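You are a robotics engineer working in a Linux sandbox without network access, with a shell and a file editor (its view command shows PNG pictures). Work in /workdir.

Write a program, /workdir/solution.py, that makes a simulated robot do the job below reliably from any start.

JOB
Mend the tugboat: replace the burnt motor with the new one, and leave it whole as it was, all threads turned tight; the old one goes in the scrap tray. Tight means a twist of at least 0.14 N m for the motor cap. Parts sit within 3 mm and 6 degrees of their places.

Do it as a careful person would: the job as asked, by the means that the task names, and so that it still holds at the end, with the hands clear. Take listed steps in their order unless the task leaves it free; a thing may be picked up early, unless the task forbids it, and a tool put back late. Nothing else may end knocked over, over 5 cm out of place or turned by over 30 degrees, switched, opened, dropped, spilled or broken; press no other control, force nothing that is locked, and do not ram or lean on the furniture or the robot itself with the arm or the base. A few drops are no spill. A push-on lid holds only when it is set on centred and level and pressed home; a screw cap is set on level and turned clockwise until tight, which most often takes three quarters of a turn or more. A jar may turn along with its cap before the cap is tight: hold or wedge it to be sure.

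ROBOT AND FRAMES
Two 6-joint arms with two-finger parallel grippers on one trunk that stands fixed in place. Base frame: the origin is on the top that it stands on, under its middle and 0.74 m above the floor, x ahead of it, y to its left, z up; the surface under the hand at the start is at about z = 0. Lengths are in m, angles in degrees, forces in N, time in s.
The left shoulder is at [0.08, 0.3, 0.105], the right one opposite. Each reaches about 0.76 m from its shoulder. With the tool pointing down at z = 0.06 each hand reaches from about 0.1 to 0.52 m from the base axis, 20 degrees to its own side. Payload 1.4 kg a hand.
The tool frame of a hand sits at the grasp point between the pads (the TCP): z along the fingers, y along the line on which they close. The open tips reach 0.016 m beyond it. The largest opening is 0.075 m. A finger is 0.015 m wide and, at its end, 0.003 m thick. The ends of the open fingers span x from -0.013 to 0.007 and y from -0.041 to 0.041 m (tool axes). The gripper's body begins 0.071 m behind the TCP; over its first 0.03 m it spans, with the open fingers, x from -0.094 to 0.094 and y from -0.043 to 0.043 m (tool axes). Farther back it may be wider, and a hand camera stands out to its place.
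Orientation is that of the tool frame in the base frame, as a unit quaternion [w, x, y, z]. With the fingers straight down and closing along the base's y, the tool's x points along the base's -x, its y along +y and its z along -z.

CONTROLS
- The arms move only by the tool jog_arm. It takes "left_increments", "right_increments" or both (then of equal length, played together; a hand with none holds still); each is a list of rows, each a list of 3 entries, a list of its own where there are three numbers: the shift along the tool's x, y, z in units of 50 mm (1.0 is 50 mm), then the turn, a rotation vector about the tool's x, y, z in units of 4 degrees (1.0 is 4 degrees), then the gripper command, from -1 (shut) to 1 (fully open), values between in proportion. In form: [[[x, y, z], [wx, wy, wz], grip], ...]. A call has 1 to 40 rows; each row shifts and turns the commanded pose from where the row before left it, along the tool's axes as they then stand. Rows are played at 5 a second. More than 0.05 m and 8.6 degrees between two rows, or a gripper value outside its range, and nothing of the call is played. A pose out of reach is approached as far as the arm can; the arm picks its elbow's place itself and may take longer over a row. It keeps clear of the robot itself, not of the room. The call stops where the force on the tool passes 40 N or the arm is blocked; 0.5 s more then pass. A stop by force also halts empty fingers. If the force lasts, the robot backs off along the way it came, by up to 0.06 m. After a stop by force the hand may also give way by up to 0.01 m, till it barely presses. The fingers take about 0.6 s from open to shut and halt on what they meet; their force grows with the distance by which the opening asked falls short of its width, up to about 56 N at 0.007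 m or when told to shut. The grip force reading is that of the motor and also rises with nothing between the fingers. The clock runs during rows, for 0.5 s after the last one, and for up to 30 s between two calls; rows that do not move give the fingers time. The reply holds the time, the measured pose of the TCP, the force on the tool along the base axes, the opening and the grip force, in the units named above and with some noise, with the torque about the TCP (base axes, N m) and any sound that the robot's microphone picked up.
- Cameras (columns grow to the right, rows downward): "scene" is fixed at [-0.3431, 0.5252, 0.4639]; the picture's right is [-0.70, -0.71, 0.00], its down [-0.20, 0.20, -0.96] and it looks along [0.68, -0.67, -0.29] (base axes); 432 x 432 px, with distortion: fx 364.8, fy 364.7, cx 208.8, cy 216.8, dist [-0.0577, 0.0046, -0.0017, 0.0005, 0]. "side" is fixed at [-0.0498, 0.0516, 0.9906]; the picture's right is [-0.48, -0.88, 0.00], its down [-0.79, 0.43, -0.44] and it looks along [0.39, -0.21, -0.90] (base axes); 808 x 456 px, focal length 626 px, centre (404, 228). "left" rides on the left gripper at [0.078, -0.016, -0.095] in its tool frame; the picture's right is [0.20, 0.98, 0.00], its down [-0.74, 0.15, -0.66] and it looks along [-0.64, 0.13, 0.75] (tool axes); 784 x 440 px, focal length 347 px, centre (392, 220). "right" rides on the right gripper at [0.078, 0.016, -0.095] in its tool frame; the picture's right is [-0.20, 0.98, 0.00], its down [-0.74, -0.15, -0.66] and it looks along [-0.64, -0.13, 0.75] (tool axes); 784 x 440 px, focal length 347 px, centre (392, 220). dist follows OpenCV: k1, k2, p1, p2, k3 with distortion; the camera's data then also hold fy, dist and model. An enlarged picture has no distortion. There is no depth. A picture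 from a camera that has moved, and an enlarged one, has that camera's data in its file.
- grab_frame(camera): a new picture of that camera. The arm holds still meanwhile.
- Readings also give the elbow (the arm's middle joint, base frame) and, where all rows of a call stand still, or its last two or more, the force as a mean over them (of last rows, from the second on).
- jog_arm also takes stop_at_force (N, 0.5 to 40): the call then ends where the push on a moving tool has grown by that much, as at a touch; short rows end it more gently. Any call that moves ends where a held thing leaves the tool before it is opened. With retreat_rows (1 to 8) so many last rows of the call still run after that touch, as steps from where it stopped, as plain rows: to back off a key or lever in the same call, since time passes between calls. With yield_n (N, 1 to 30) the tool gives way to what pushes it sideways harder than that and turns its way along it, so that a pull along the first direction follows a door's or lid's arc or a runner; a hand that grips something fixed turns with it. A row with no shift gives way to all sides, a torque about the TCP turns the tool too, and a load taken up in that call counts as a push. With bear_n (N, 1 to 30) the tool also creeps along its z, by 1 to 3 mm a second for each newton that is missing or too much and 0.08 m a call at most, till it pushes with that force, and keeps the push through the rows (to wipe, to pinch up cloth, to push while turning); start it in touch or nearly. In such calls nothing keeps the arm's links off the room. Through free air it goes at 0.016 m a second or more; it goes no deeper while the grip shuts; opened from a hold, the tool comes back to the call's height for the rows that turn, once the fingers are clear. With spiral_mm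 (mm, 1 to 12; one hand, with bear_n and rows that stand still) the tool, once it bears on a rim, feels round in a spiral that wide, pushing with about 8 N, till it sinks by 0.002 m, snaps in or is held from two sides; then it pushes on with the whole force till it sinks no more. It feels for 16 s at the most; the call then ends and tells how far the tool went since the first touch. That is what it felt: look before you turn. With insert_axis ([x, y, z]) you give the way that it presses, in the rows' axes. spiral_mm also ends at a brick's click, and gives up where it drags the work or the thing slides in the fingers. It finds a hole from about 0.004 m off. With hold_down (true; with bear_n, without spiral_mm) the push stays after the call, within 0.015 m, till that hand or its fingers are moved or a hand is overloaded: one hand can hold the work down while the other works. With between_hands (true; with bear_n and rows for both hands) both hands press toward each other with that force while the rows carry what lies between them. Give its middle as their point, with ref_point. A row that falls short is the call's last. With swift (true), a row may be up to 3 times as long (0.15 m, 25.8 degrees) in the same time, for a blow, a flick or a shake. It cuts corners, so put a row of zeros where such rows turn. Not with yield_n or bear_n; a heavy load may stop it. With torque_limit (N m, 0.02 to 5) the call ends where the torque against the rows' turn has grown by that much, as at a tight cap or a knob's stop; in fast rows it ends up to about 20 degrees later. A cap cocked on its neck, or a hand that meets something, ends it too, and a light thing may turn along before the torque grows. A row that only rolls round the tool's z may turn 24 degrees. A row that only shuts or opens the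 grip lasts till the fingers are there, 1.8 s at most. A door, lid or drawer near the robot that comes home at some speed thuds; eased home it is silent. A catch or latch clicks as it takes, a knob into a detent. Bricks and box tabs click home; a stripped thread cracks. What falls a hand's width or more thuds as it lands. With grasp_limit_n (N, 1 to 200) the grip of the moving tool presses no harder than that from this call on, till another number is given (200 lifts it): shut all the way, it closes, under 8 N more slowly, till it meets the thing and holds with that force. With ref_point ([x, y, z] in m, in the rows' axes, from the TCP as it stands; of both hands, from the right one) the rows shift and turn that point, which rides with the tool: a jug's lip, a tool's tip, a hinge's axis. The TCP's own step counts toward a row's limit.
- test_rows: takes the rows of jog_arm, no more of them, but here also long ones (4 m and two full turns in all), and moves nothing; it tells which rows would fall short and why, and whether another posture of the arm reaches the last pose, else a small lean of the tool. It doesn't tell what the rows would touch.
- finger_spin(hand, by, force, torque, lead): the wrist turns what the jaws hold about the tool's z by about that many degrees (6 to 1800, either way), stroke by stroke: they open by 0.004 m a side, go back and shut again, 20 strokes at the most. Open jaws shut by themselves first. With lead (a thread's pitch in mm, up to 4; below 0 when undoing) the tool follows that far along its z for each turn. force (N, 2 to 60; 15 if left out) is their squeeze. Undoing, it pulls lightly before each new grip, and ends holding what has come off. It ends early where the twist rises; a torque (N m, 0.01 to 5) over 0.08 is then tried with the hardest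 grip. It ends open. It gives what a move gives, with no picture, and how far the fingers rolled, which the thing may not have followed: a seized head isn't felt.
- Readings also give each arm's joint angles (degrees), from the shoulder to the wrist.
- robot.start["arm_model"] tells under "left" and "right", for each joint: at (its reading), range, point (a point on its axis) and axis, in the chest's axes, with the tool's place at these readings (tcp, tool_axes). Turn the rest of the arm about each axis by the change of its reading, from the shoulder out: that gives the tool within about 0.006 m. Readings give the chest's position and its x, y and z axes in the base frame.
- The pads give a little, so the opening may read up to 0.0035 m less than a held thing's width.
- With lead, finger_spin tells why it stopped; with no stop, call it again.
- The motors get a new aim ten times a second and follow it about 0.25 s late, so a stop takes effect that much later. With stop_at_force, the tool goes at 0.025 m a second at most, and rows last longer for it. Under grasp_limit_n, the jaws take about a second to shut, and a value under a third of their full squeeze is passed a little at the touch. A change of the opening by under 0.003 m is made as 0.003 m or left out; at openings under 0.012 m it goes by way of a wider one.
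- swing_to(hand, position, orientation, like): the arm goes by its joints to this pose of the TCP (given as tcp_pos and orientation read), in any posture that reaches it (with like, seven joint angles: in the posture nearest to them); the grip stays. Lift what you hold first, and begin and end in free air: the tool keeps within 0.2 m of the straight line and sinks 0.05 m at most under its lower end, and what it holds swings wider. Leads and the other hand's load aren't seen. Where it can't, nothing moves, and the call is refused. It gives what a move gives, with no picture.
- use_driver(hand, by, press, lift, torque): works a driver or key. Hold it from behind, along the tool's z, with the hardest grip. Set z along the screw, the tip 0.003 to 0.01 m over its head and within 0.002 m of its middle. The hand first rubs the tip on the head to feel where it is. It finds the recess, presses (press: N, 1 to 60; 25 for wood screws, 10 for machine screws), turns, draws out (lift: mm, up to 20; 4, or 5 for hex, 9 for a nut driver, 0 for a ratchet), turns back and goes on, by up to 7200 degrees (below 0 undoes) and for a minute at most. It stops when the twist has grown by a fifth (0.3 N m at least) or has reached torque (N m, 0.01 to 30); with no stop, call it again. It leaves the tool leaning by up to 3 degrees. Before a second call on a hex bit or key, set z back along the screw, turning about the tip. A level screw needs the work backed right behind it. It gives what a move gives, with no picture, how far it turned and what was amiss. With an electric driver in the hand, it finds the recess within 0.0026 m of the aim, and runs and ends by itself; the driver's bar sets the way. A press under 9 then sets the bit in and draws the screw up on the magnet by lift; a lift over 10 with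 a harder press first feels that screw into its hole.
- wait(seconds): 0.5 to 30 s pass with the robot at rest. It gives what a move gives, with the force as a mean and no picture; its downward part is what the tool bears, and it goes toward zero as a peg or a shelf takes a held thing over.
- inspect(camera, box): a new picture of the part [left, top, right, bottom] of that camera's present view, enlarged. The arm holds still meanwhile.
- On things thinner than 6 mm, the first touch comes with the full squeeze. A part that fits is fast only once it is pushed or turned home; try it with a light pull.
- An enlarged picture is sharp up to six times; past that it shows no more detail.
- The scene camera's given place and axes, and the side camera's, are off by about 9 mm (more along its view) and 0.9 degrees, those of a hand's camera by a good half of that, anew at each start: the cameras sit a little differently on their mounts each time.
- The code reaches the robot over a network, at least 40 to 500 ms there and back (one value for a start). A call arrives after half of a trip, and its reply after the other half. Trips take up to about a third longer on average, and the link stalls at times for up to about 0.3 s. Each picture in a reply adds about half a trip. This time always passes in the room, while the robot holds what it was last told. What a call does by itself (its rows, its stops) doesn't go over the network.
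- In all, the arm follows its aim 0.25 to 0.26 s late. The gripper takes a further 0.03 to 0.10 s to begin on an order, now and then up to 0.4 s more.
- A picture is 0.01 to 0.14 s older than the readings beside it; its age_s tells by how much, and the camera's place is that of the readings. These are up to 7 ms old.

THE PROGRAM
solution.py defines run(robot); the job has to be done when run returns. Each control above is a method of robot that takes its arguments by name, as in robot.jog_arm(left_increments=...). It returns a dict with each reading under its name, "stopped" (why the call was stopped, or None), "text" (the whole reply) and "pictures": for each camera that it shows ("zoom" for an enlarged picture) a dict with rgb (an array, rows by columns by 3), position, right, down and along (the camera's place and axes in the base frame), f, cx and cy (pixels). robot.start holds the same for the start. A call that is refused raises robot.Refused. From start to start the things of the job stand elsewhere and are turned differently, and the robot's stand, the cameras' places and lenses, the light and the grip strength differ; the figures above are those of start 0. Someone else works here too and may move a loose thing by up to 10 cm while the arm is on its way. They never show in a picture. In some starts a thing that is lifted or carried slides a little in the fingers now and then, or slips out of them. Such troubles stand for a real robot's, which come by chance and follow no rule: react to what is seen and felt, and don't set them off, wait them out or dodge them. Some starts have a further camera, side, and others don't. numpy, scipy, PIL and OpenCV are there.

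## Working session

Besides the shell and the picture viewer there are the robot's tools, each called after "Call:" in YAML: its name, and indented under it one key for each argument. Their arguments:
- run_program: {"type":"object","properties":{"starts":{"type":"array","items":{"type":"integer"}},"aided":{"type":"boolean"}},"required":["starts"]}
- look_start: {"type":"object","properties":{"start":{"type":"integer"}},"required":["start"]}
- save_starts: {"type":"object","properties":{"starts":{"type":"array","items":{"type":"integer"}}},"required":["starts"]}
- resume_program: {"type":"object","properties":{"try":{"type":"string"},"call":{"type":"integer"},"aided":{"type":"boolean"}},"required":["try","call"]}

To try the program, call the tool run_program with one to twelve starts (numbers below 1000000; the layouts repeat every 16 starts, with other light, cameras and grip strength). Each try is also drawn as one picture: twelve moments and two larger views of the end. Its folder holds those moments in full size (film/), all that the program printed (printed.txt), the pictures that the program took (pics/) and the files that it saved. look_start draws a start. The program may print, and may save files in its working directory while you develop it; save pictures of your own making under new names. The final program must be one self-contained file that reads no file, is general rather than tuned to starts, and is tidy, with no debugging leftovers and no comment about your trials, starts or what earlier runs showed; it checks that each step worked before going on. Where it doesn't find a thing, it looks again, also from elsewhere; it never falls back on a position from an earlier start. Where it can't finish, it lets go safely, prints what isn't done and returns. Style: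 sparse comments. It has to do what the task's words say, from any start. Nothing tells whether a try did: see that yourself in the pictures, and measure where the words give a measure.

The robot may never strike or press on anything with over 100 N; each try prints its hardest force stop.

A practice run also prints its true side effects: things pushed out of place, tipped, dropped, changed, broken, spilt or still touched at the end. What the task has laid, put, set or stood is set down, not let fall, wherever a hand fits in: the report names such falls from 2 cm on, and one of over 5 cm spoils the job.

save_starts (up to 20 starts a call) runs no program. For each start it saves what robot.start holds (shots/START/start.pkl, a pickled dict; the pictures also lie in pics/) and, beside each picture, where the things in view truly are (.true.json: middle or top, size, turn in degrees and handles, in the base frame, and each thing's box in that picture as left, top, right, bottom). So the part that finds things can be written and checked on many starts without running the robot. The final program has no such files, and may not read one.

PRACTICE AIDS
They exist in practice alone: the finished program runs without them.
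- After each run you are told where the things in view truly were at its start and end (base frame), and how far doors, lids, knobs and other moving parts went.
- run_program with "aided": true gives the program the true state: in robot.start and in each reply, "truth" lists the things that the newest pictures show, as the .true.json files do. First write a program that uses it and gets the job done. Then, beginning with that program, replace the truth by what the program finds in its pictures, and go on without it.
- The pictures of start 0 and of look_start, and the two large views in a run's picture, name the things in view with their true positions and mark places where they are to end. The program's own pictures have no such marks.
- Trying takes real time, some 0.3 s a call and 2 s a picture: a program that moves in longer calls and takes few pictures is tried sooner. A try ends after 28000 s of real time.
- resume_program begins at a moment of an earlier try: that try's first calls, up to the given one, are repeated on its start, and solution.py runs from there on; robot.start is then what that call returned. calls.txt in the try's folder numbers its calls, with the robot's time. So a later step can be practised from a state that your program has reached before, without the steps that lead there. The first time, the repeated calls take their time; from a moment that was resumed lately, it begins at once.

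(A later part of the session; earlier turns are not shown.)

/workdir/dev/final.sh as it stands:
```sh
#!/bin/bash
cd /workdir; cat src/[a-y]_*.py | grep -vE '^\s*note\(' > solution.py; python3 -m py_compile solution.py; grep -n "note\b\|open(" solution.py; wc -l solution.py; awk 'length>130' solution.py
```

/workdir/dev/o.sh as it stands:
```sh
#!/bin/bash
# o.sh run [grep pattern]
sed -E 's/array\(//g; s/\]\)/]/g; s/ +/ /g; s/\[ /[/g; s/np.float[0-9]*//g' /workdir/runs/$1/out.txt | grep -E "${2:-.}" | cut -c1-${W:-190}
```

Call:
run_program:
  starts: [244,245,246,247,249,250,251,252,253,254,255,256]

```text
start 244: the program ran to its end; ended at 753 s after 492 calls; force stops 0; side effects: none; picture: runs/081_start244/film.png
truly, at the start (base frame, m): new motor middle [0.169, 0.207, 0.018], turned 82.0 degrees; boat cabin middle [0.397, -0.01, 0.08], turned -90.0 degrees; scrap tray top [0.327, -0.195, 0.004], turned -90.0 degrees; drive link middle [0.424, 0.382, 0.017], turned -90.0 degrees; drive motor middle [0.344, 0.38, 0.008], turned -94.0 degrees; link stand middle [0.437, 0.408, 0.009], turned -90.0 degrees; scrap tray middle [0.327, -0.195, 0.011], turned -90.0 degrees; drive cover middle [0.267, 0.34, 0.006], turned -87.0 degrees; drive link middle [0.424, 0.436, 0.017], turned -90.0 degrees; push pin middle [0.457, 0.435, 0.017], turned -90.0 degrees; drive motor middle [0.344, 0.44, 0.008], turned -84.0 degrees; motor stand middle [0.277, 0.15, 0.006], turned -90.0 degrees; drive cover middle [0.267, 0.43, 0.006], turned -94.0 degrees; leaflet middle [0.611, 0.058, 0.133], turned -88.0 degrees; leaflet middle [0.631, 0.58, 0.133], turned -90.0 degrees
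truly, at the end (base frame, m): new motor middle [0.397, -0.01, 0.063], turned 170.0 degrees; motor cap middle [0.397, -0.01, 0.071], turned -96.0 degrees; boat cabin middle [0.397, -0.01, 0.08], turned -90.0 degrees; burnt motor middle [0.329, -0.195, 0.022], turned -120.0 degrees; scrap tray top [0.327, -0.195, 0.004], turned -90.0 degrees; drive cover middle [0.267, 0.34, 0.006], turned -87.0 degrees; drive cover middle [0.267, 0.43, 0.006], turned -94.0 degrees; scrap tray middle [0.327, -0.195, 0.011], turned -90.0 degrees; drive motor middle [0.344, 0.38, 0.008], turned -94.0 degrees; motor stand middle [0.277, 0.15, 0.006], turned -90.0 degrees; drive motor middle [0.344, 0.44, 0.008], turned -84.0 degrees; drive link middle [0.424, 0.382, 0.017], turned -90.0 degrees; drive link middle [0.424, 0.436, 0.017], turned -90.0 degrees; link stand middle [0.437, 0.408, 0.009], turned -90.0 degrees
The tugboat is mended.

start 245: the program ran to its end; ended at 738 s after 474 calls; force stops 0; side effects: none; picture: runs/081_start245/film.png
truly, at the start (base frame, m): new motor middle [0.116, 0.103, 0.018], turned 30.0 degrees; boat cabin middle [0.347, 0.04, 0.08], turned -90.0 degrees; scrap tray top [0.277, -0.145, 0.004], turned -90.0 degrees; push pin middle [0.407, 0.431, 0.017], turned -90.0 degrees; drive link middle [0.374, 0.432, 0.017], turned -90.0 degrees; link stand middle [0.387, 0.458, 0.009], turned -90.0 degrees; drive motor middle [0.294, 0.43, 0.008], turned -94.0 degrees; push pin middle [0.407, 0.485, 0.017], turned -90.0 degrees; leaflet middle [0.536, 0.119, 0.133], turned -81.0 degrees; drive link middle [0.374, 0.486, 0.017], turned -90.0 degrees; scrap tray middle [0.277, -0.145, 0.011], turned -90.0 degrees; motor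 stand middle [0.227, 0.2, 0.006], turned -90.0 degrees; drive cover middle [0.217, 0.39, 0.006], turned -87.0 degrees; drive motor middle [0.294, 0.49, 0.008], turned -84.0 degrees; drive cover middle [0.217, 0.48, 0.006], turned -94.0 degrees; leaflet middle [0.581, 0.63, 0.133], turned -90.0 degrees
truly, at the end (base frame, m): new motor middle [0.347, 0.04, 0.063], turned 78.0 degrees; motor cap middle [0.347, 0.04, 0.071], turned -58.0 degrees; boat cabin middle [0.347, 0.04, 0.08], turned -90.0 degrees; burnt motor middle [0.282, -0.144, 0.022], turned -148.0 degrees; scrap tray top [0.28, -0.143, 0.004], turned -90.0 degrees; drive cover middle [0.217, 0.39, 0.006], turned -87.0 degrees; motor stand middle [0.227, 0.2, 0.006], turned -90.0 degrees; drive motor middle [0.294, 0.43, 0.008], turned -94.0 degrees; scrap tray middle [0.28, -0.143, 0.011], turned -90.0 degrees; drive cover middle [0.217, 0.48, 0.006], turned -94.0 degrees; drive link middle [0.374, 0.432, 0.017], turned -90.0 degrees; drive motor middle [0.294, 0.49, 0.008], turned -84.0 degrees; drive link middle [0.374, 0.486, 0.017], turned -90.0 degrees; link stand middle [0.387, 0.458, 0.009], turned -90.0 degrees; leaflet middle [0.536, 0.119, 0.133], turned -81.0 degrees
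The tugboat is mended.

start 246: the program ran to its end; ended at 781 s after 401 calls; force stops 0; side effects: none; picture: runs/081_start246/film.png
truly, at the start (base frame, m): new motor middle [0.307, 0.181, 0.018], turned 24.0 degrees; boat cabin middle [0.297, -0.01, 0.08], turned -90.0 degrees; scrap tray top [0.227, -0.195, 0.004], turned -90.0 degrees; push pin middle [0.357, 0.381, 0.017], turned -90.0 degrees; drive link middle [0.324, 0.382, 0.017], turned -90.0 degrees; scrap tray middle [0.227, -0.195, 0.011], turned -90.0 degrees; link stand middle [0.337, 0.408, 0.009], turned -90.0 degrees; push pin middle [0.357, 0.435, 0.017], turned -90.0 degrees; drive link middle [0.324, 0.436, 0.017], turned -90.0 degrees; drive motor middle [0.244, 0.38, 0.008], turned -94.0 degrees; leaflet middle [0.482, -0.136, 0.133], turned -100.0 degrees; drive motor middle [0.244, 0.44, 0.008], turned -84.0 degrees; drive cover middle [0.167, 0.34, 0.006], turned -87.0 degrees; motor stand middle [0.177, 0.15, 0.006], turned -90.0 degrees; drive cover middle [0.167, 0.43, 0.006], turned -94.0 degrees; leaflet middle [0.531, 0.58, 0.133], turned -90.0 degrees
truly, at the end (base frame, m): new motor middle [0.297, -0.01, 0.063], turned -96.0 degrees; motor cap middle [0.297, -0.01, 0.071], turned -57.0 degrees; boat cabin middle [0.297, -0.01, 0.08], turned -91.0 degrees; burnt motor middle [0.228, -0.197, 0.022], turned -134.0 degrees; scrap tray top [0.227, -0.195, 0.004], turned -90.0 degrees; drive cover middle [0.167, 0.34, 0.006], turned -87.0 degrees; drive motor middle [0.244, 0.38, 0.008], turned -94.0 degrees; scrap tray middle [0.227, -0.195, 0.011], turned -90.0 degrees; drive link middle [0.324, 0.382, 0.017], turned -90.0 degrees; drive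 cover middle [0.167, 0.43, 0.006], turned -94.0 degrees; drive motor middle [0.244, 0.44, 0.008], turned -84.0 degrees; push pin middle [0.357, 0.381, 0.017], turned -90.0 degrees; drive link middle [0.324, 0.436, 0.017], turned -90.0 degrees; motor stand middle [0.177, 0.15, 0.006], turned -90.0 degrees; link stand middle [0.337, 0.408, 0.009], turned -90.0 degrees; push pin middle [0.357, 0.435, 0.017], turned -90.0 degrees
Trying again: the new motor would not go in.
The tugboat is mended.

start 247: the program ran to its end; ended at 776 s after 447 calls; force stops 0; side effects: none; picture: runs/081_start247/film.png
truly, at the start (base frame, m): new motor middle [0.391, 0.028, 0.012], turned 91.0 degrees; boat cabin middle [0.297, 0.04, 0.08], turned -90.0 degrees; scrap tray top [0.227, -0.145, 0.004], turned -90.0 degrees; push pin middle [0.357, 0.431, 0.017], turned -90.0 degrees; drive link middle [0.324, 0.432, 0.017], turned -90.0 degrees; link stand middle [0.337, 0.458, 0.009], turned -90.0 degrees; push pin middle [0.357, 0.485, 0.017], turned -90.0 degrees; drive link middle [0.324, 0.486, 0.017], turned -90.0 degrees; scrap tray middle [0.227, -0.145, 0.011], turned -90.0 degrees; leaflet middle [0.508, 0.057, 0.133], turned -94.0 degrees; motor stand middle [0.177, 0.2, 0.006], turned -90.0 degrees; leaflet middle [0.531, 0.63, 0.133], turned -90.0 degrees
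truly, at the end (base frame, m): new motor middle [0.297, 0.04, 0.063], turned 61.0 degrees; motor cap middle [0.297, 0.04, 0.071], turned -36.0 degrees; boat cabin middle [0.297, 0.04, 0.08], turned -90.0 degrees; burnt motor middle [0.233, -0.142, 0.022], turned -150.0 degrees; scrap tray top [0.228, -0.144, 0.004], turned -90.0 degrees; motor stand middle [0.177, 0.2, 0.006], turned -90.0 degrees; scrap tray middle [0.228, -0.144, 0.011], turned -90.0 degrees; leaflet middle [0.512, 0.057, 0.133], turned -93.0 degrees
The tugboat is mended.

start 249: the program ran to its end; ended at 698 s after 394 calls; force stops 0; side effects: none; picture: runs/081_start249/film.png
truly, at the start (base frame, m): new motor middle [0.278, 0.133, 0.018], turned 121.0 degrees; boat cabin middle [0.347, 0.04, 0.08], turned -90.0 degrees; scrap tray top [0.277, -0.145, 0.004], turned -90.0 degrees; push pin middle [0.407, 0.431, 0.017], turned -90.0 degrees; drive link middle [0.374, 0.432, 0.017], turned -90.0 degrees; link stand middle [0.387, 0.458, 0.009], turned -90.0 degrees; drive motor middle [0.294, 0.43, 0.008], turned -94.0 degrees; push pin middle [0.407, 0.485, 0.017], turned -90.0 degrees; drive link middle [0.374, 0.486, 0.017], turned -90.0 degrees; motor stand middle [0.227, 0.2, 0.006], turned -90.0 degrees; scrap tray middle [0.277, -0.145, 0.011], turned -90.0 degrees; drive cover middle [0.217, 0.39, 0.006], turned -87.0 degrees; leaflet middle [0.554, 0.078, 0.133], turned -90.0 degrees; drive cover middle [0.217, 0.48, 0.006], turned -94.0 degrees; leaflet middle [0.581, 0.63, 0.133], turned -90.0 degrees
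truly, at the end (base frame, m): new motor middle [0.347, 0.04, 0.063], turned 121.0 degrees; motor cap middle [0.347, 0.04, 0.071], turned -70.0 degrees; boat cabin middle [0.347, 0.04, 0.08], turned -90.0 degrees; burnt motor middle [0.283, -0.145, 0.022], turned -153.0 degrees; scrap tray top [0.277, -0.145, 0.004], turned -90.0 degrees; drive cover middle [0.217, 0.39, 0.006], turned -87.0 degrees; motor stand middle [0.227, 0.2, 0.006], turned -90.0 degrees; drive motor middle [0.294, 0.43, 0.008], turned -94.0 degrees; scrap tray middle [0.277, -0.145, 0.011], turned -90.0 degrees; drive cover middle [0.217, 0.48, 0.006], turned -94.0 degrees; drive link middle [0.374, 0.432, 0.017], turned -90.0 degrees; link stand middle [0.387, 0.458, 0.009], turned -90.0 degrees; leaflet middle [0.554, 0.078, 0.133], turned -90.0 degrees
The tugboat is mended.

start 250: the program ran to its end; ended at 857 s after 410 calls; force stops 0; side effects: none; picture: runs/081_start250/film.png
truly, at the start (base frame, m): new motor middle [0.355, 0.186, 0.012], turned 174.0 degrees; boat cabin middle [0.347, 0.04, 0.08], turned -90.0 degrees; scrap tray top [0.277, -0.145, 0.004], turned -90.0 degrees; push pin middle [0.407, 0.431, 0.017], turned -90.0 degrees; drive link middle [0.374, 0.432, 0.017], turned -90.0 degrees; link stand middle [0.387, 0.458, 0.009], turned -90.0 degrees; leaflet middle [0.53, 0.133, 0.133], turned -90.0 degrees; drive motor middle [0.294, 0.43, 0.008], turned -94.0 degrees; push pin middle [0.407, 0.485, 0.017], turned -90.0 degrees; drive link middle [0.374, 0.486, 0.017], turned -90.0 degrees; scrap tray middle [0.277, -0.145, 0.011], turned -90.0 degrees; motor stand middle [0.227, 0.2, 0.006], turned -90.0 degrees; drive cover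 middle [0.217, 0.39, 0.006], turned -87.0 degrees; drive motor middle [0.294, 0.49, 0.008], turned -84.0 degrees; drive cover middle [0.217, 0.48, 0.006], turned -94.0 degrees; leaflet middle [0.581, 0.63, 0.133], turned -90.0 degrees
truly, at the end (base frame, m): new motor middle [0.347, 0.04, 0.063], turned 94.0 degrees; motor cap middle [0.347, 0.04, 0.071], turned -99.0 degrees; boat cabin middle [0.347, 0.04, 0.08], turned -89.0 degrees; burnt motor middle [0.283, -0.145, 0.022], turned -150.0 degrees; scrap tray top [0.279, -0.143, 0.004], turned -90.0 degrees; drive cover middle [0.217, 0.39, 0.006], turned -87.0 degrees; motor stand middle [0.227, 0.2, 0.006], turned -90.0 degrees; drive motor middle [0.294, 0.43, 0.008], turned -94.0 degrees; scrap tray middle [0.279, -0.143, 0.011], turned -90.0 degrees; drive cover middle [0.217, 0.48, 0.006], turned -94.0 degrees; drive link middle [0.374, 0.432, 0.017], turned -90.0 degrees; drive motor middle [0.294, 0.49, 0.008], turned -84.0 degrees; push pin middle [0.407, 0.431, 0.017], turned -90.0 degrees; drive link middle [0.374, 0.486, 0.017], turned -90.0 degrees; link stand middle [0.387, 0.458, 0.009], turned -90.0 degrees; push pin middle [0.407, 0.485, 0.017], turned -90.0 degrees
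The tugboat is mended.

start 251: the program ran to its end; ended at 891 s after 478 calls; force stops 0; side effects: none; picture: runs/081_start251/film.png
truly, at the start (base frame, m): new motor middle [0.375, 0.164, 0.018], turned -129.0 degrees; boat cabin middle [0.397, -0.01, 0.08], turned -90.0 degrees; scrap tray top [0.327, -0.195, 0.004], turned -90.0 degrees; drive link middle [0.424, 0.382, 0.017], turned -90.0 degrees; push pin middle [0.457, 0.381, 0.017], turned -90.0 degrees; drive motor middle [0.344, 0.38, 0.008], turned -94.0 degrees; link stand middle [0.437, 0.408, 0.009], turned -90.0 degrees; scrap tray middle [0.327, -0.195, 0.011], turned -90.0 degrees; drive link middle [0.424, 0.436, 0.017], turned -90.0 degrees; drive cover middle [0.267, 0.34, 0.006], turned -87.0 degrees; push pin middle [0.457, 0.435, 0.017], turned -90.0 degrees; drive motor middle [0.344, 0.44, 0.008], turned -84.0 degrees; motor stand middle [0.277, 0.15, 0.006], turned -90.0 degrees; drive cover middle [0.267, 0.43, 0.006], turned -94.0 degrees; leaflet middle [0.602, -0.085, 0.133], turned -91.0 degrees; leaflet middle [0.631, 0.58, 0.133], turned -90.0 degrees
truly, at the end (base frame, m): new motor middle [0.397, -0.01, 0.063], turned -129.0 degrees; motor cap middle [0.397, -0.01, 0.071], turned -144.0 degrees; boat cabin middle [0.397, -0.01, 0.08], turned -90.0 degrees; burnt motor middle [0.332, -0.196, 0.022], turned -136.0 degrees; scrap tray top [0.329, -0.194, 0.004], turned -90.0 degrees; drive cover middle [0.267, 0.34, 0.006], turned -87.0 degrees; drive cover middle [0.267, 0.43, 0.006], turned -94.0 degrees; scrap tray middle [0.329, -0.194, 0.011], turned -90.0 degrees; drive motor middle [0.344, 0.38, 0.008], turned -94.0 degrees;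 motor stand middle [0.277, 0.15, 0.006], turned -90.0 degrees; drive motor middle [0.344, 0.44, 0.008], turned -84.0 degrees; drive link middle [0.424, 0.382, 0.017], turned -90.0 degrees; drive link middle [0.424, 0.436, 0.017], turned -90.0 degrees; link stand middle [0.437, 0.408, 0.009], turned -90.0 degrees
The tugboat is mended.

start 252: the program ran to its end; ended at 691 s after 418 calls; force stops 0; side effects: none; picture: runs/081_start252/film.png
truly, at the start (base frame, m): new motor middle [0.215, 0.01, 0.018], turned 7.0 degrees; boat cabin middle [0.397, 0.09, 0.08], turned -90.0 degrees; scrap tray top [0.327, -0.095, 0.004], turned -90.0 degrees; motor stand middle [0.277, 0.25, 0.006], turned -90.0 degrees; drive link middle [0.424, 0.482, 0.017], turned -90.0 degrees; push pin middle [0.457, 0.481, 0.017], turned -90.0 degrees; drive motor middle [0.344, 0.48, 0.008], turned -94.0 degrees; drive cover middle [0.267, 0.44, 0.006], turned -87.0 degrees; scrap tray middle [0.327, -0.095, 0.011], turned -90.0 degrees; link stand middle [0.437, 0.508, 0.009], turned -90.0 degrees; drive link middle [0.424, 0.536, 0.017], turned -90.0 degrees; push pin middle [0.457, 0.535, 0.017], turned -90.0 degrees; drive motor middle [0.344, 0.54, 0.008], turned -84.0 degrees; drive cover middle [0.267, 0.53, 0.006], turned -94.0 degrees; leaflet middle [0.596, 0.045, 0.133], turned -95.0 degrees; leaflet middle [0.631, 0.68, 0.133], turned -90.0 degrees
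truly, at the end (base frame, m): new motor middle [0.397, 0.09, 0.063], turned -36.0 degrees; motor cap middle [0.397, 0.09, 0.071], turned -8.0 degrees; boat cabin middle [0.397, 0.09, 0.08], turned -90.0 degrees; burnt motor middle [0.332, -0.096, 0.022], turned -148.0 degrees; scrap tray top [0.328, -0.095, 0.004], turned -90.0 degrees; motor stand middle [0.277, 0.25, 0.006], turned -90.0 degrees; drive cover middle [0.267, 0.44, 0.006], turned -87.0 degrees; drive motor middle [0.344, 0.48, 0.008], turned -94.0 degrees; drive cover middle [0.267, 0.53, 0.006], turned -94.0 degrees; scrap tray middle [0.328, -0.095, 0.011], turned -90.0 degrees; drive link middle [0.424, 0.482, 0.017], turned -90.0 degrees; drive motor middle [0.344, 0.54, 0.008], turned -84.0 degrees; push pin middle [0.457, 0.481, 0.017], turned -90.0 degrees; link stand middle [0.437, 0.508, 0.009], turned -90.0 degrees; drive link middle [0.424, 0.536, 0.017], turned -90.0 degrees; push pin middle [0.457, 0.535, 0.017], turned -90.0 degrees
The tugboat is mended.

start 253: the program ran to its end; ended at 652 s after 374 calls; force stops 0; side effects: none; picture: runs/081_start253/film.png
truly, at the start (base frame, m): new motor middle [0.301, 0.113, 0.012], turned 92.0 degrees; boat cabin middle [0.397, 0.09, 0.08], turned -90.0 degrees; scrap tray top [0.327, -0.095, 0.004], turned -90.0 degrees; motor stand middle [0.277, 0.25, 0.006], turned -90.0 degrees; drive link middle [0.424, 0.482, 0.017], turned -90.0 degrees; push pin middle [0.457, 0.481, 0.017], turned -90.0 degrees; drive motor middle [0.344, 0.48, 0.008], turned -94.0 degrees; drive cover middle [0.267, 0.44, 0.006], turned -87.0 degrees; leaflet middle [0.607, 0.167, 0.133], turned -94.0 degrees; scrap tray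 middle [0.327, -0.095, 0.011], turned -90.0 degrees; link stand middle [0.437, 0.508, 0.009], turned -90.0 degrees; drive link middle [0.424, 0.536, 0.017], turned -90.0 degrees; push pin middle [0.457, 0.535, 0.017], turned -90.0 degrees; drive motor middle [0.344, 0.54, 0.008], turned -84.0 degrees; drive cover middle [0.267, 0.53, 0.006], turned -94.0 degrees; leaflet middle [0.631, 0.68, 0.133], turned -90.0 degrees
truly, at the end (base frame, m): new motor middle [0.397, 0.09, 0.063], turned -4.0 degrees; motor cap middle [0.397, 0.09, 0.071], turned -69.0 degrees; boat cabin middle [0.397, 0.09, 0.08], turned -90.0 degrees; burnt motor middle [0.331, -0.102, 0.022], turned -135.0 degrees; scrap tray top [0.327, -0.095, 0.004], turned -90.0 degrees; motor stand middle [0.277, 0.25, 0.006], turned -90.0 degrees; drive cover middle [0.267, 0.44, 0.006], turned -87.0 degrees; drive motor middle [0.344, 0.48, 0.008], turned -94.0 degrees; scrap tray middle [0.327, -0.095, 0.011], turned -90.0 degrees; drive cover middle [0.267, 0.53, 0.006], turned -94.0 degrees; drive link middle [0.424, 0.482, 0.017], turned -90.0 degrees; drive motor middle [0.344, 0.54, 0.008], turned -84.0 degrees; link stand middle [0.437, 0.508, 0.009], turned -90.0 degrees; drive link middle [0.424, 0.536, 0.017], turned -90.0 degrees; leaflet middle [0.607, 0.167, 0.133], turned -94.0 degrees
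The tugboat is mended.

start 254: the program ran to its end; ended at 661 s after 385 calls; force stops 0; side effects: none; picture: runs/081_start254/film.png
truly, at the start (base frame, m): new motor middle [0.211, -0.148, 0.012], turned 101.0 degrees; boat cabin middle [0.297, -0.11, 0.08], turned -90.0 degrees; scrap tray top [0.227, -0.295, 0.004], turned -90.0 degrees; push pin middle [0.357, 0.281, 0.017], turned -90.0 degrees; push pin middle [0.357, 0.335, 0.017], turned -90.0 degrees; drive link middle [0.324, 0.282, 0.017], turned -90.0 degrees; link stand middle [0.337, 0.308, 0.009], turned -90.0 degrees; drive link middle [0.324, 0.336, 0.017], turned -90.0 degrees; drive motor middle [0.244, 0.28, 0.008], turned -94.0 degrees; drive motor middle [0.244, 0.34, 0.008], turned -84.0 degrees; leaflet middle [0.511, -0.12, 0.133], turned -88.0 degrees; scrap tray middle [0.227, -0.295, 0.011], turned -90.0 degrees; leaflet middle [0.531, 0.48, 0.133], turned -90.0 degrees; drive cover middle [0.167, 0.33, 0.006], turned -94.0 degrees; motor stand middle [0.177, 0.05, 0.006], turned -90.0 degrees
truly, at the end (base frame, m): new motor middle [0.297, -0.11, 0.063], turned -72.0 degrees; motor cap middle [0.297, -0.11, 0.071], turned -69.0 degrees; boat cabin middle [0.297, -0.11, 0.08], turned -90.0 degrees; burnt motor middle [0.229, -0.295, 0.022], turned -166.0 degrees; scrap tray top [0.227, -0.295, 0.004], turned -90.0 degrees; drive motor middle [0.244, 0.28, 0.008], turned -94.0 degrees; drive motor middle [0.244, 0.34, 0.008], turned -84.0 degrees; drive cover middle [0.167, 0.33, 0.006], turned -94.0 degrees; scrap tray middle [0.227, -0.295, 0.011], turned -90.0 degrees; drive cover middle [0.167, 0.24, 0.006], turned -87.0 degrees; drive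 link middle [0.324, 0.282, 0.017], turned -90.0 degrees; drive link middle [0.324, 0.336, 0.017], turned -90.0 degrees; push pin middle [0.357, 0.281, 0.017], turned -90.0 degrees; link stand middle [0.337, 0.308, 0.009], turned -90.0 degrees; push pin middle [0.357, 0.335, 0.017], turned -90.0 degrees; motor stand middle [0.177, 0.05, 0.006], turned -90.0 degrees
The tugboat is mended.

start 255: the program ran to its end; ended at 825 s after 424 calls; force stops 0; side effects: none; picture: runs/081_start255/film.png
truly, at the start (base frame, m): new motor middle [0.281, 0.055, 0.018], turned -50.0 degrees; boat cabin middle [0.397, 0.09, 0.08], turned -90.0 degrees; scrap tray top [0.327, -0.095, 0.004], turned -90.0 degrees; motor stand middle [0.277, 0.25, 0.006], turned -90.0 degrees; drive link middle [0.424, 0.482, 0.017], turned -90.0 degrees; push pin middle [0.457, 0.481, 0.017], turned -90.0 degrees; drive motor middle [0.344, 0.48, 0.008], turned -94.0 degrees; drive cover middle [0.267, 0.44, 0.006], turned -87.0 degrees; scrap tray middle [0.327, -0.095, 0.011], turned -90.0 degrees; link stand middle [0.437, 0.508, 0.009], turned -90.0 degrees; drive link middle [0.424, 0.536, 0.017], turned -90.0 degrees; push pin middle [0.457, 0.535, 0.017], turned -90.0 degrees; drive motor middle [0.344, 0.54, 0.008], turned -84.0 degrees; leaflet middle [0.615, -0.048, 0.133], turned -91.0 degrees; leaflet middle [0.631, 0.68, 0.133], turned -90.0 degrees
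truly, at the end (base frame, m): new motor middle [0.397, 0.09, 0.063], turned 13.0 degrees; motor cap middle [0.397, 0.09, 0.071], turned -129.0 degrees; boat cabin middle [0.397, 0.09, 0.08], turned -90.0 degrees; burnt motor middle [0.329, -0.097, 0.022], turned -165.0 degrees; scrap tray top [0.327, -0.095, 0.004], turned -90.0 degrees; motor stand middle [0.277, 0.25, 0.006], turned -90.0 degrees; drive cover middle [0.267, 0.44, 0.006], turned -87.0 degrees; scrap tray middle [0.327, -0.095, 0.011], turned -90.0 degrees; link stand middle [0.437, 0.508, 0.009], turned -90.0 degrees
Trying again: the new motor is not where it was.
Trying again: the new motor slipped out of the fingers.
The tugboat is mended.

start 256: the program ran to its end; ended at 738 s after 446 calls; force stops 0; side effects: none; picture: runs/081_start256/film.png
truly, at the start (base frame, m): new motor middle [0.337, 0.005, 0.012], turned -49.0 degrees; boat cabin middle [0.297, -0.16, 0.08], turned -90.0 degrees; scrap tray top [0.227, -0.345, 0.004], turned -90.0 degrees; push pin middle [0.357, 0.285, 0.017], turned -90.0 degrees; push pin middle [0.357, 0.231, 0.017], turned -90.0 degrees; drive link middle [0.324, 0.286, 0.017], turned -90.0 degrees; link stand middle [0.337, 0.258, 0.009], turned -90.0 degrees; drive link middle [0.324, 0.232, 0.017], turned -90.0 degrees; leaflet middle [0.507, -0.14, 0.133], turned -86.0 degrees; leaflet middle [0.531, 0.43, 0.133], turned -90.0 degrees; drive motor middle [0.244, 0.29, 0.008], turned -84.0 degrees; drive motor middle [0.244, 0.23, 0.008], turned -94.0 degrees; scrap tray middle [0.227, -0.345, 0.011], turned -90.0 degrees; drive cover middle [0.167, 0.28, 0.006], turned -94.0 degrees; drive cover middle [0.167, 0.19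, 0.006], turned -87.0 degrees; motor stand middle [0.177, 0.0, 0.006], turned -90.0 degrees
truly, at the end (base frame, m): new motor middle [0.297, -0.16, 0.063], turned -174.0 degrees; motor cap middle [0.297, -0.16, 0.071], turned -7.0 degrees; boat cabin middle [0.297, -0.16, 0.08], turned -91.0 degrees; burnt motor middle [0.231, -0.345, 0.022], turned -91.0 degrees; scrap tray top [0.227, -0.345, 0.004], turned -90.0 degrees; drive motor middle [0.244, 0.29, 0.008], turned -84.0 degrees; drive cover middle [0.167, 0.28, 0.006], turned -94.0 degrees; scrap tray middle [0.227, -0.345, 0.011], turned -90.0 degrees; drive motor middle [0.244, 0.23, 0.008], turned -94.0 degrees; drive link middle [0.324, 0.286, 0.017], turned -90.0 degrees; drive link middle [0.324, 0.232, 0.017], turned -90.0 degrees; drive cover middle [0.167, 0.19, 0.006], turned -87.0 degrees; push pin middle [0.357, 0.285, 0.017], turned -90.0 degrees; link stand middle [0.337, 0.258, 0.009], turned -90.0 degrees; leaflet middle [0.507, -0.14, 0.133], turned -86.0 degrees; leaflet middle [0.531, 0.43, 0.133], turned -90.0 degrees
The tugboat is mended.
```

```bash
cd /workdir; W=120 dev/o.sh 081_start246 'insert new|choose new|PRINT|seated new' | head -40; cat /tmp/s.py | head -20; for d in runs/081_*; do echo -n "${d#runs/081_} "; grep -h "stroked -1" $d/out.txt | tail -1 | sed 's/.*stroked -1//' | cut -c1-60 | tr '\n' ' '; grep -h "seated cap" $d/out.txt | tail -1; done
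```

```text
[144] choose new motor left 1 1 1.6 0.6 1
[167] insert new motor [0. 0.] [1.65 0.63] 14.6 [0.1 -1.2 7.3]
[170] insert new motor [-1.15 -0.44] [1.35 0.67] 14.6 [-1.1 -1.7 7.5]
[173] insert new motor [-1.63 -0.67] [1.52 0.58] 14.5 [-0.7 -2.4 7.4]
[176] insert new motor [-2.08 -0.85] [1.7 0.55] 14.5 [-1.4 -1.7 7.3]
[179] insert new motor [-2.59 -1.01] [1.84 0.46] 14.5 [-0.6 -3. 8.3]
[182] insert new motor [-3.14 -1.15] [1.94 0.41] 14.6 [-0.2 -2.7 8.2]
[185] insert new motor [-3.72 -1.27] [2.25 0.37] 14.5 [1.6 -3.4 9.5]
[188] insert new motor [-4.4 -1.38] [2.42 0.32] 14.5 [-0.4 -2.1 7.7]
[191] insert new motor [-5.13 -1.48] [2.51 0.29] 14.5 [-1. -1.4 7.5]
[194] insert new motor [-5.88 -1.56] [2.22 0.37] 14.5 [1. -3.9 9.4]
[197] insert new motor [-6.54 -1.67] [1.97 0.47] 14.5 [0.7 -2.9 8.8]
[200] insert new motor [-7.13 -1.81] [0.41 0.85] 14.4 [1.1 -3.8 8.4]
[200] PRINT Trying again: the new motor would not go in.
[214] insert new motor [0. 0.] [0.01 0.08] 12.7 [-0.3 0.3 4.4]
[217] insert new motor pressed 3.0 [2.3 -2.8 3.7]
[220] insert new motor lowered 0.5 [-0.9 1.1 5.7]
[225] seated new motor [0.33 0.52 -0.53 2.74 -6.2 0.43]
[400] PRINT The tugboat is mended.
import glob,re,numpy as np
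num=lambda s:[float(x) for x in re.findall(r'-?\d+\.?\d*(?:e-?\d+)?',s)]
rows=[];N=[];M=[]
for f in sorted(glob.glob('/workdir/runs/07*/out.txt')):
    if int(f.split('/')[-2][:3])<46: continue
    L=open(f).read().split('\n'); last=None;n=0;W=[];st=None;tq=[]
    for l in L:
        b=l.split('] ',1)[-1]
        if b.startswith('steer'): last=num(b[b.index('['):]); n+=1
        elif b.startswith('clasp'):
            if last: M.append((np.linalg.norm(np.array(last[:3])*[1,1,.7]),last,n,b.split()[1],f.split('/')[-2]))
            n=0
            if 'cap' in b: W.append(num(b)[0]); st=last; tq=[]
        elif b.startswith('stroked -1'): tq.append(num(b)[5])
        elif re.match(r'seated cap -?\d',b): print(f.split('/')[-2],'h %.1f'%num(b)[0],'w %.1f med %.1f'%(W[-1]*1e3,np.median(W)*1e3),'miss',st[:3],'tq',tq)
M.sort(key=lambda m:-m[0]); print(len(M)); 
for m in M[:25]: print(m)
start244  95 1.4 [ 0.18 -0.07  0.52] [5.3 4.5 1.1] [-3.  -1.6 -1.1] [451] seated cap 0.5820466588783296
start245  410 0.7 [0.27 0.05 0.53] [ 4.6 -6.7  2.7] [-5.9  1.3  1.6] [408] seated cap 0.4115286243871752
start246  100 1.0 [0.06 0.1  0.62] [5.1 5.3 0. ] [-1.6 -3.   0.9] [363] seated cap 0.4830181802171485
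start247  365 0.8 [ 0.05 -0.18  0.51] [ 6.1 -6.2  2. ] [ 0.1 -1.1 -1. [408] seated cap 0.32195970713738004
start249  370 0.8 [ 0.04 -0.26  0.62] [-9.   3.9 -0.4] [-1.7  0.2  1. [349] seated cap 0.25604518162045814
start250  370 0.6 [ 0.13 -0.15  0.53] [-7.7  5.6  0. ] [ 2.6  0.2 -1. [375] seated cap 0.19722997150342647
start251  50 1.1 [ 0.22 -0.02  0.79] [ -8.6 -10.1  -0.8] [ 5.8 -1.4 - [434] seated cap 0.6782770479665939
start252  380 0.8 [ 0.14 -0.12  0.56] [-8.   1.4 -0.5] [-6.3  2.2  2. [360] seated cap 0.17368975850652613
start253  380 0.6 [ 0.01 -0.19  0.44] [-8.9  1.1 -0.3] [-6.   0.2  1. [335] seated cap 0.29050312685915264
start254  85 1.0 [ 0.12 -0.01  0.64] [3.3 2.  1.6] [-6.1 -0.9  0.1] [350] seated cap 0.4978779891813487
start255  350 0.8 [ 0.11 -0.17  0.67] [-8.5  2.6 -0.7] [1.2 0.  1.1] [383] seated cap 0.3347154697198873
start256  80 0.8 [ 0.21 -0.07  0.46] [ 1.6  0.4 -2. ] [-5.7 -1.7  0.2 [410] seated cap 0.3360371480299329
```

```bash
cd /workdir; dev/final.sh; cp solution.py final_082.py; grep -nE "^\s*#|import |pickle|truth|start[0-9]" solution.py; python3 -m pyflakes solution.py 2>&1 | head; diff final_075.py solution.py
```

```text
1596 solution.py
2:import cv2
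3:import numpy as np
4:from scipy.sparse.csgraph import shortest_path
5:from scipy.spatial import ConvexHull
6:from scipy.spatial.transform import Rotation as Rot
17:# Geometry
170:# Arms
173:    """One arm. Its readings differ from the truth by joint offsets, which the looks estimate."""
287:# Pictures
481:# Models
592:# Things
746:# Seeing
1031:# Planning
1199:# Moving and finding
1395:# The job
python3.13: No module named pyflakes
186c186
<         self.guarded, self.barred = False, []
---
>         self.guarded, self.barred, self.trail = False, [], []
1070a1071,1072
>         forearm = np.linspace(bones[:, 1, 0], bones[:, 2, 0], 6)
>         room[:, -1] = np.minimum(room[:, -1], off_segment(forearm, *TRUNK[-1][:2]).min(0) - 0.05)
1122,1123c1124,1127
<         if total.min() > 7:
<             stops, detour = self.spots(part, part.rests, 10)
---
>         for bearable, count in ((7, 10), (13, 40)):
>             if total.min() <= bearable:
>                 break
>             stops, detour = self.spots(part, part.rests, count)
1208c1212,1228
<         arm.follow(self.route(arm, goal))
---
>         try:
>             path = self.route(arm, goal)
>         except Mishap:
>             self.back_out(arm)
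>             path = self.route(arm, goal)
>         arm.follow(path)
>         trail = np.array([*arm.trail, *path] if arm.load is None else [arm.q])
>         arm.trail = trail[np.flatnonzero(self.gaps(arm, trail, arm.width).min(-1) > 0.03).max(initial=0):]
>         if arm.guarded:
>             raise Mishap('the arm would meet the robot')
> 
>     @staticmethod
>     def back_out(arm):
>         """Takes an empty hand back along the way it came, to where it last had room."""
>         stops, arm.trail = [arm.q, *arm.trail[::-1]], arm.trail[:1]
>         if arm.load is None and len(stops) > 2:
>             arm.follow(np.concatenate([joint_line(a, b) for a, b in zip(stops, stops[1:])]))
1366a1387,1388
>         if part.T[2, 3] - T[2, 3] > 0.012:
>             raise Mishap(f'the {part.name} did not get down')
1467c1489
<         T = self.target(arm, *self.spots(arm.load, arm.load.rests, 10))
---
>         T = self.target(arm, *self.spots(arm.load, arm.load.rests, 40))
```

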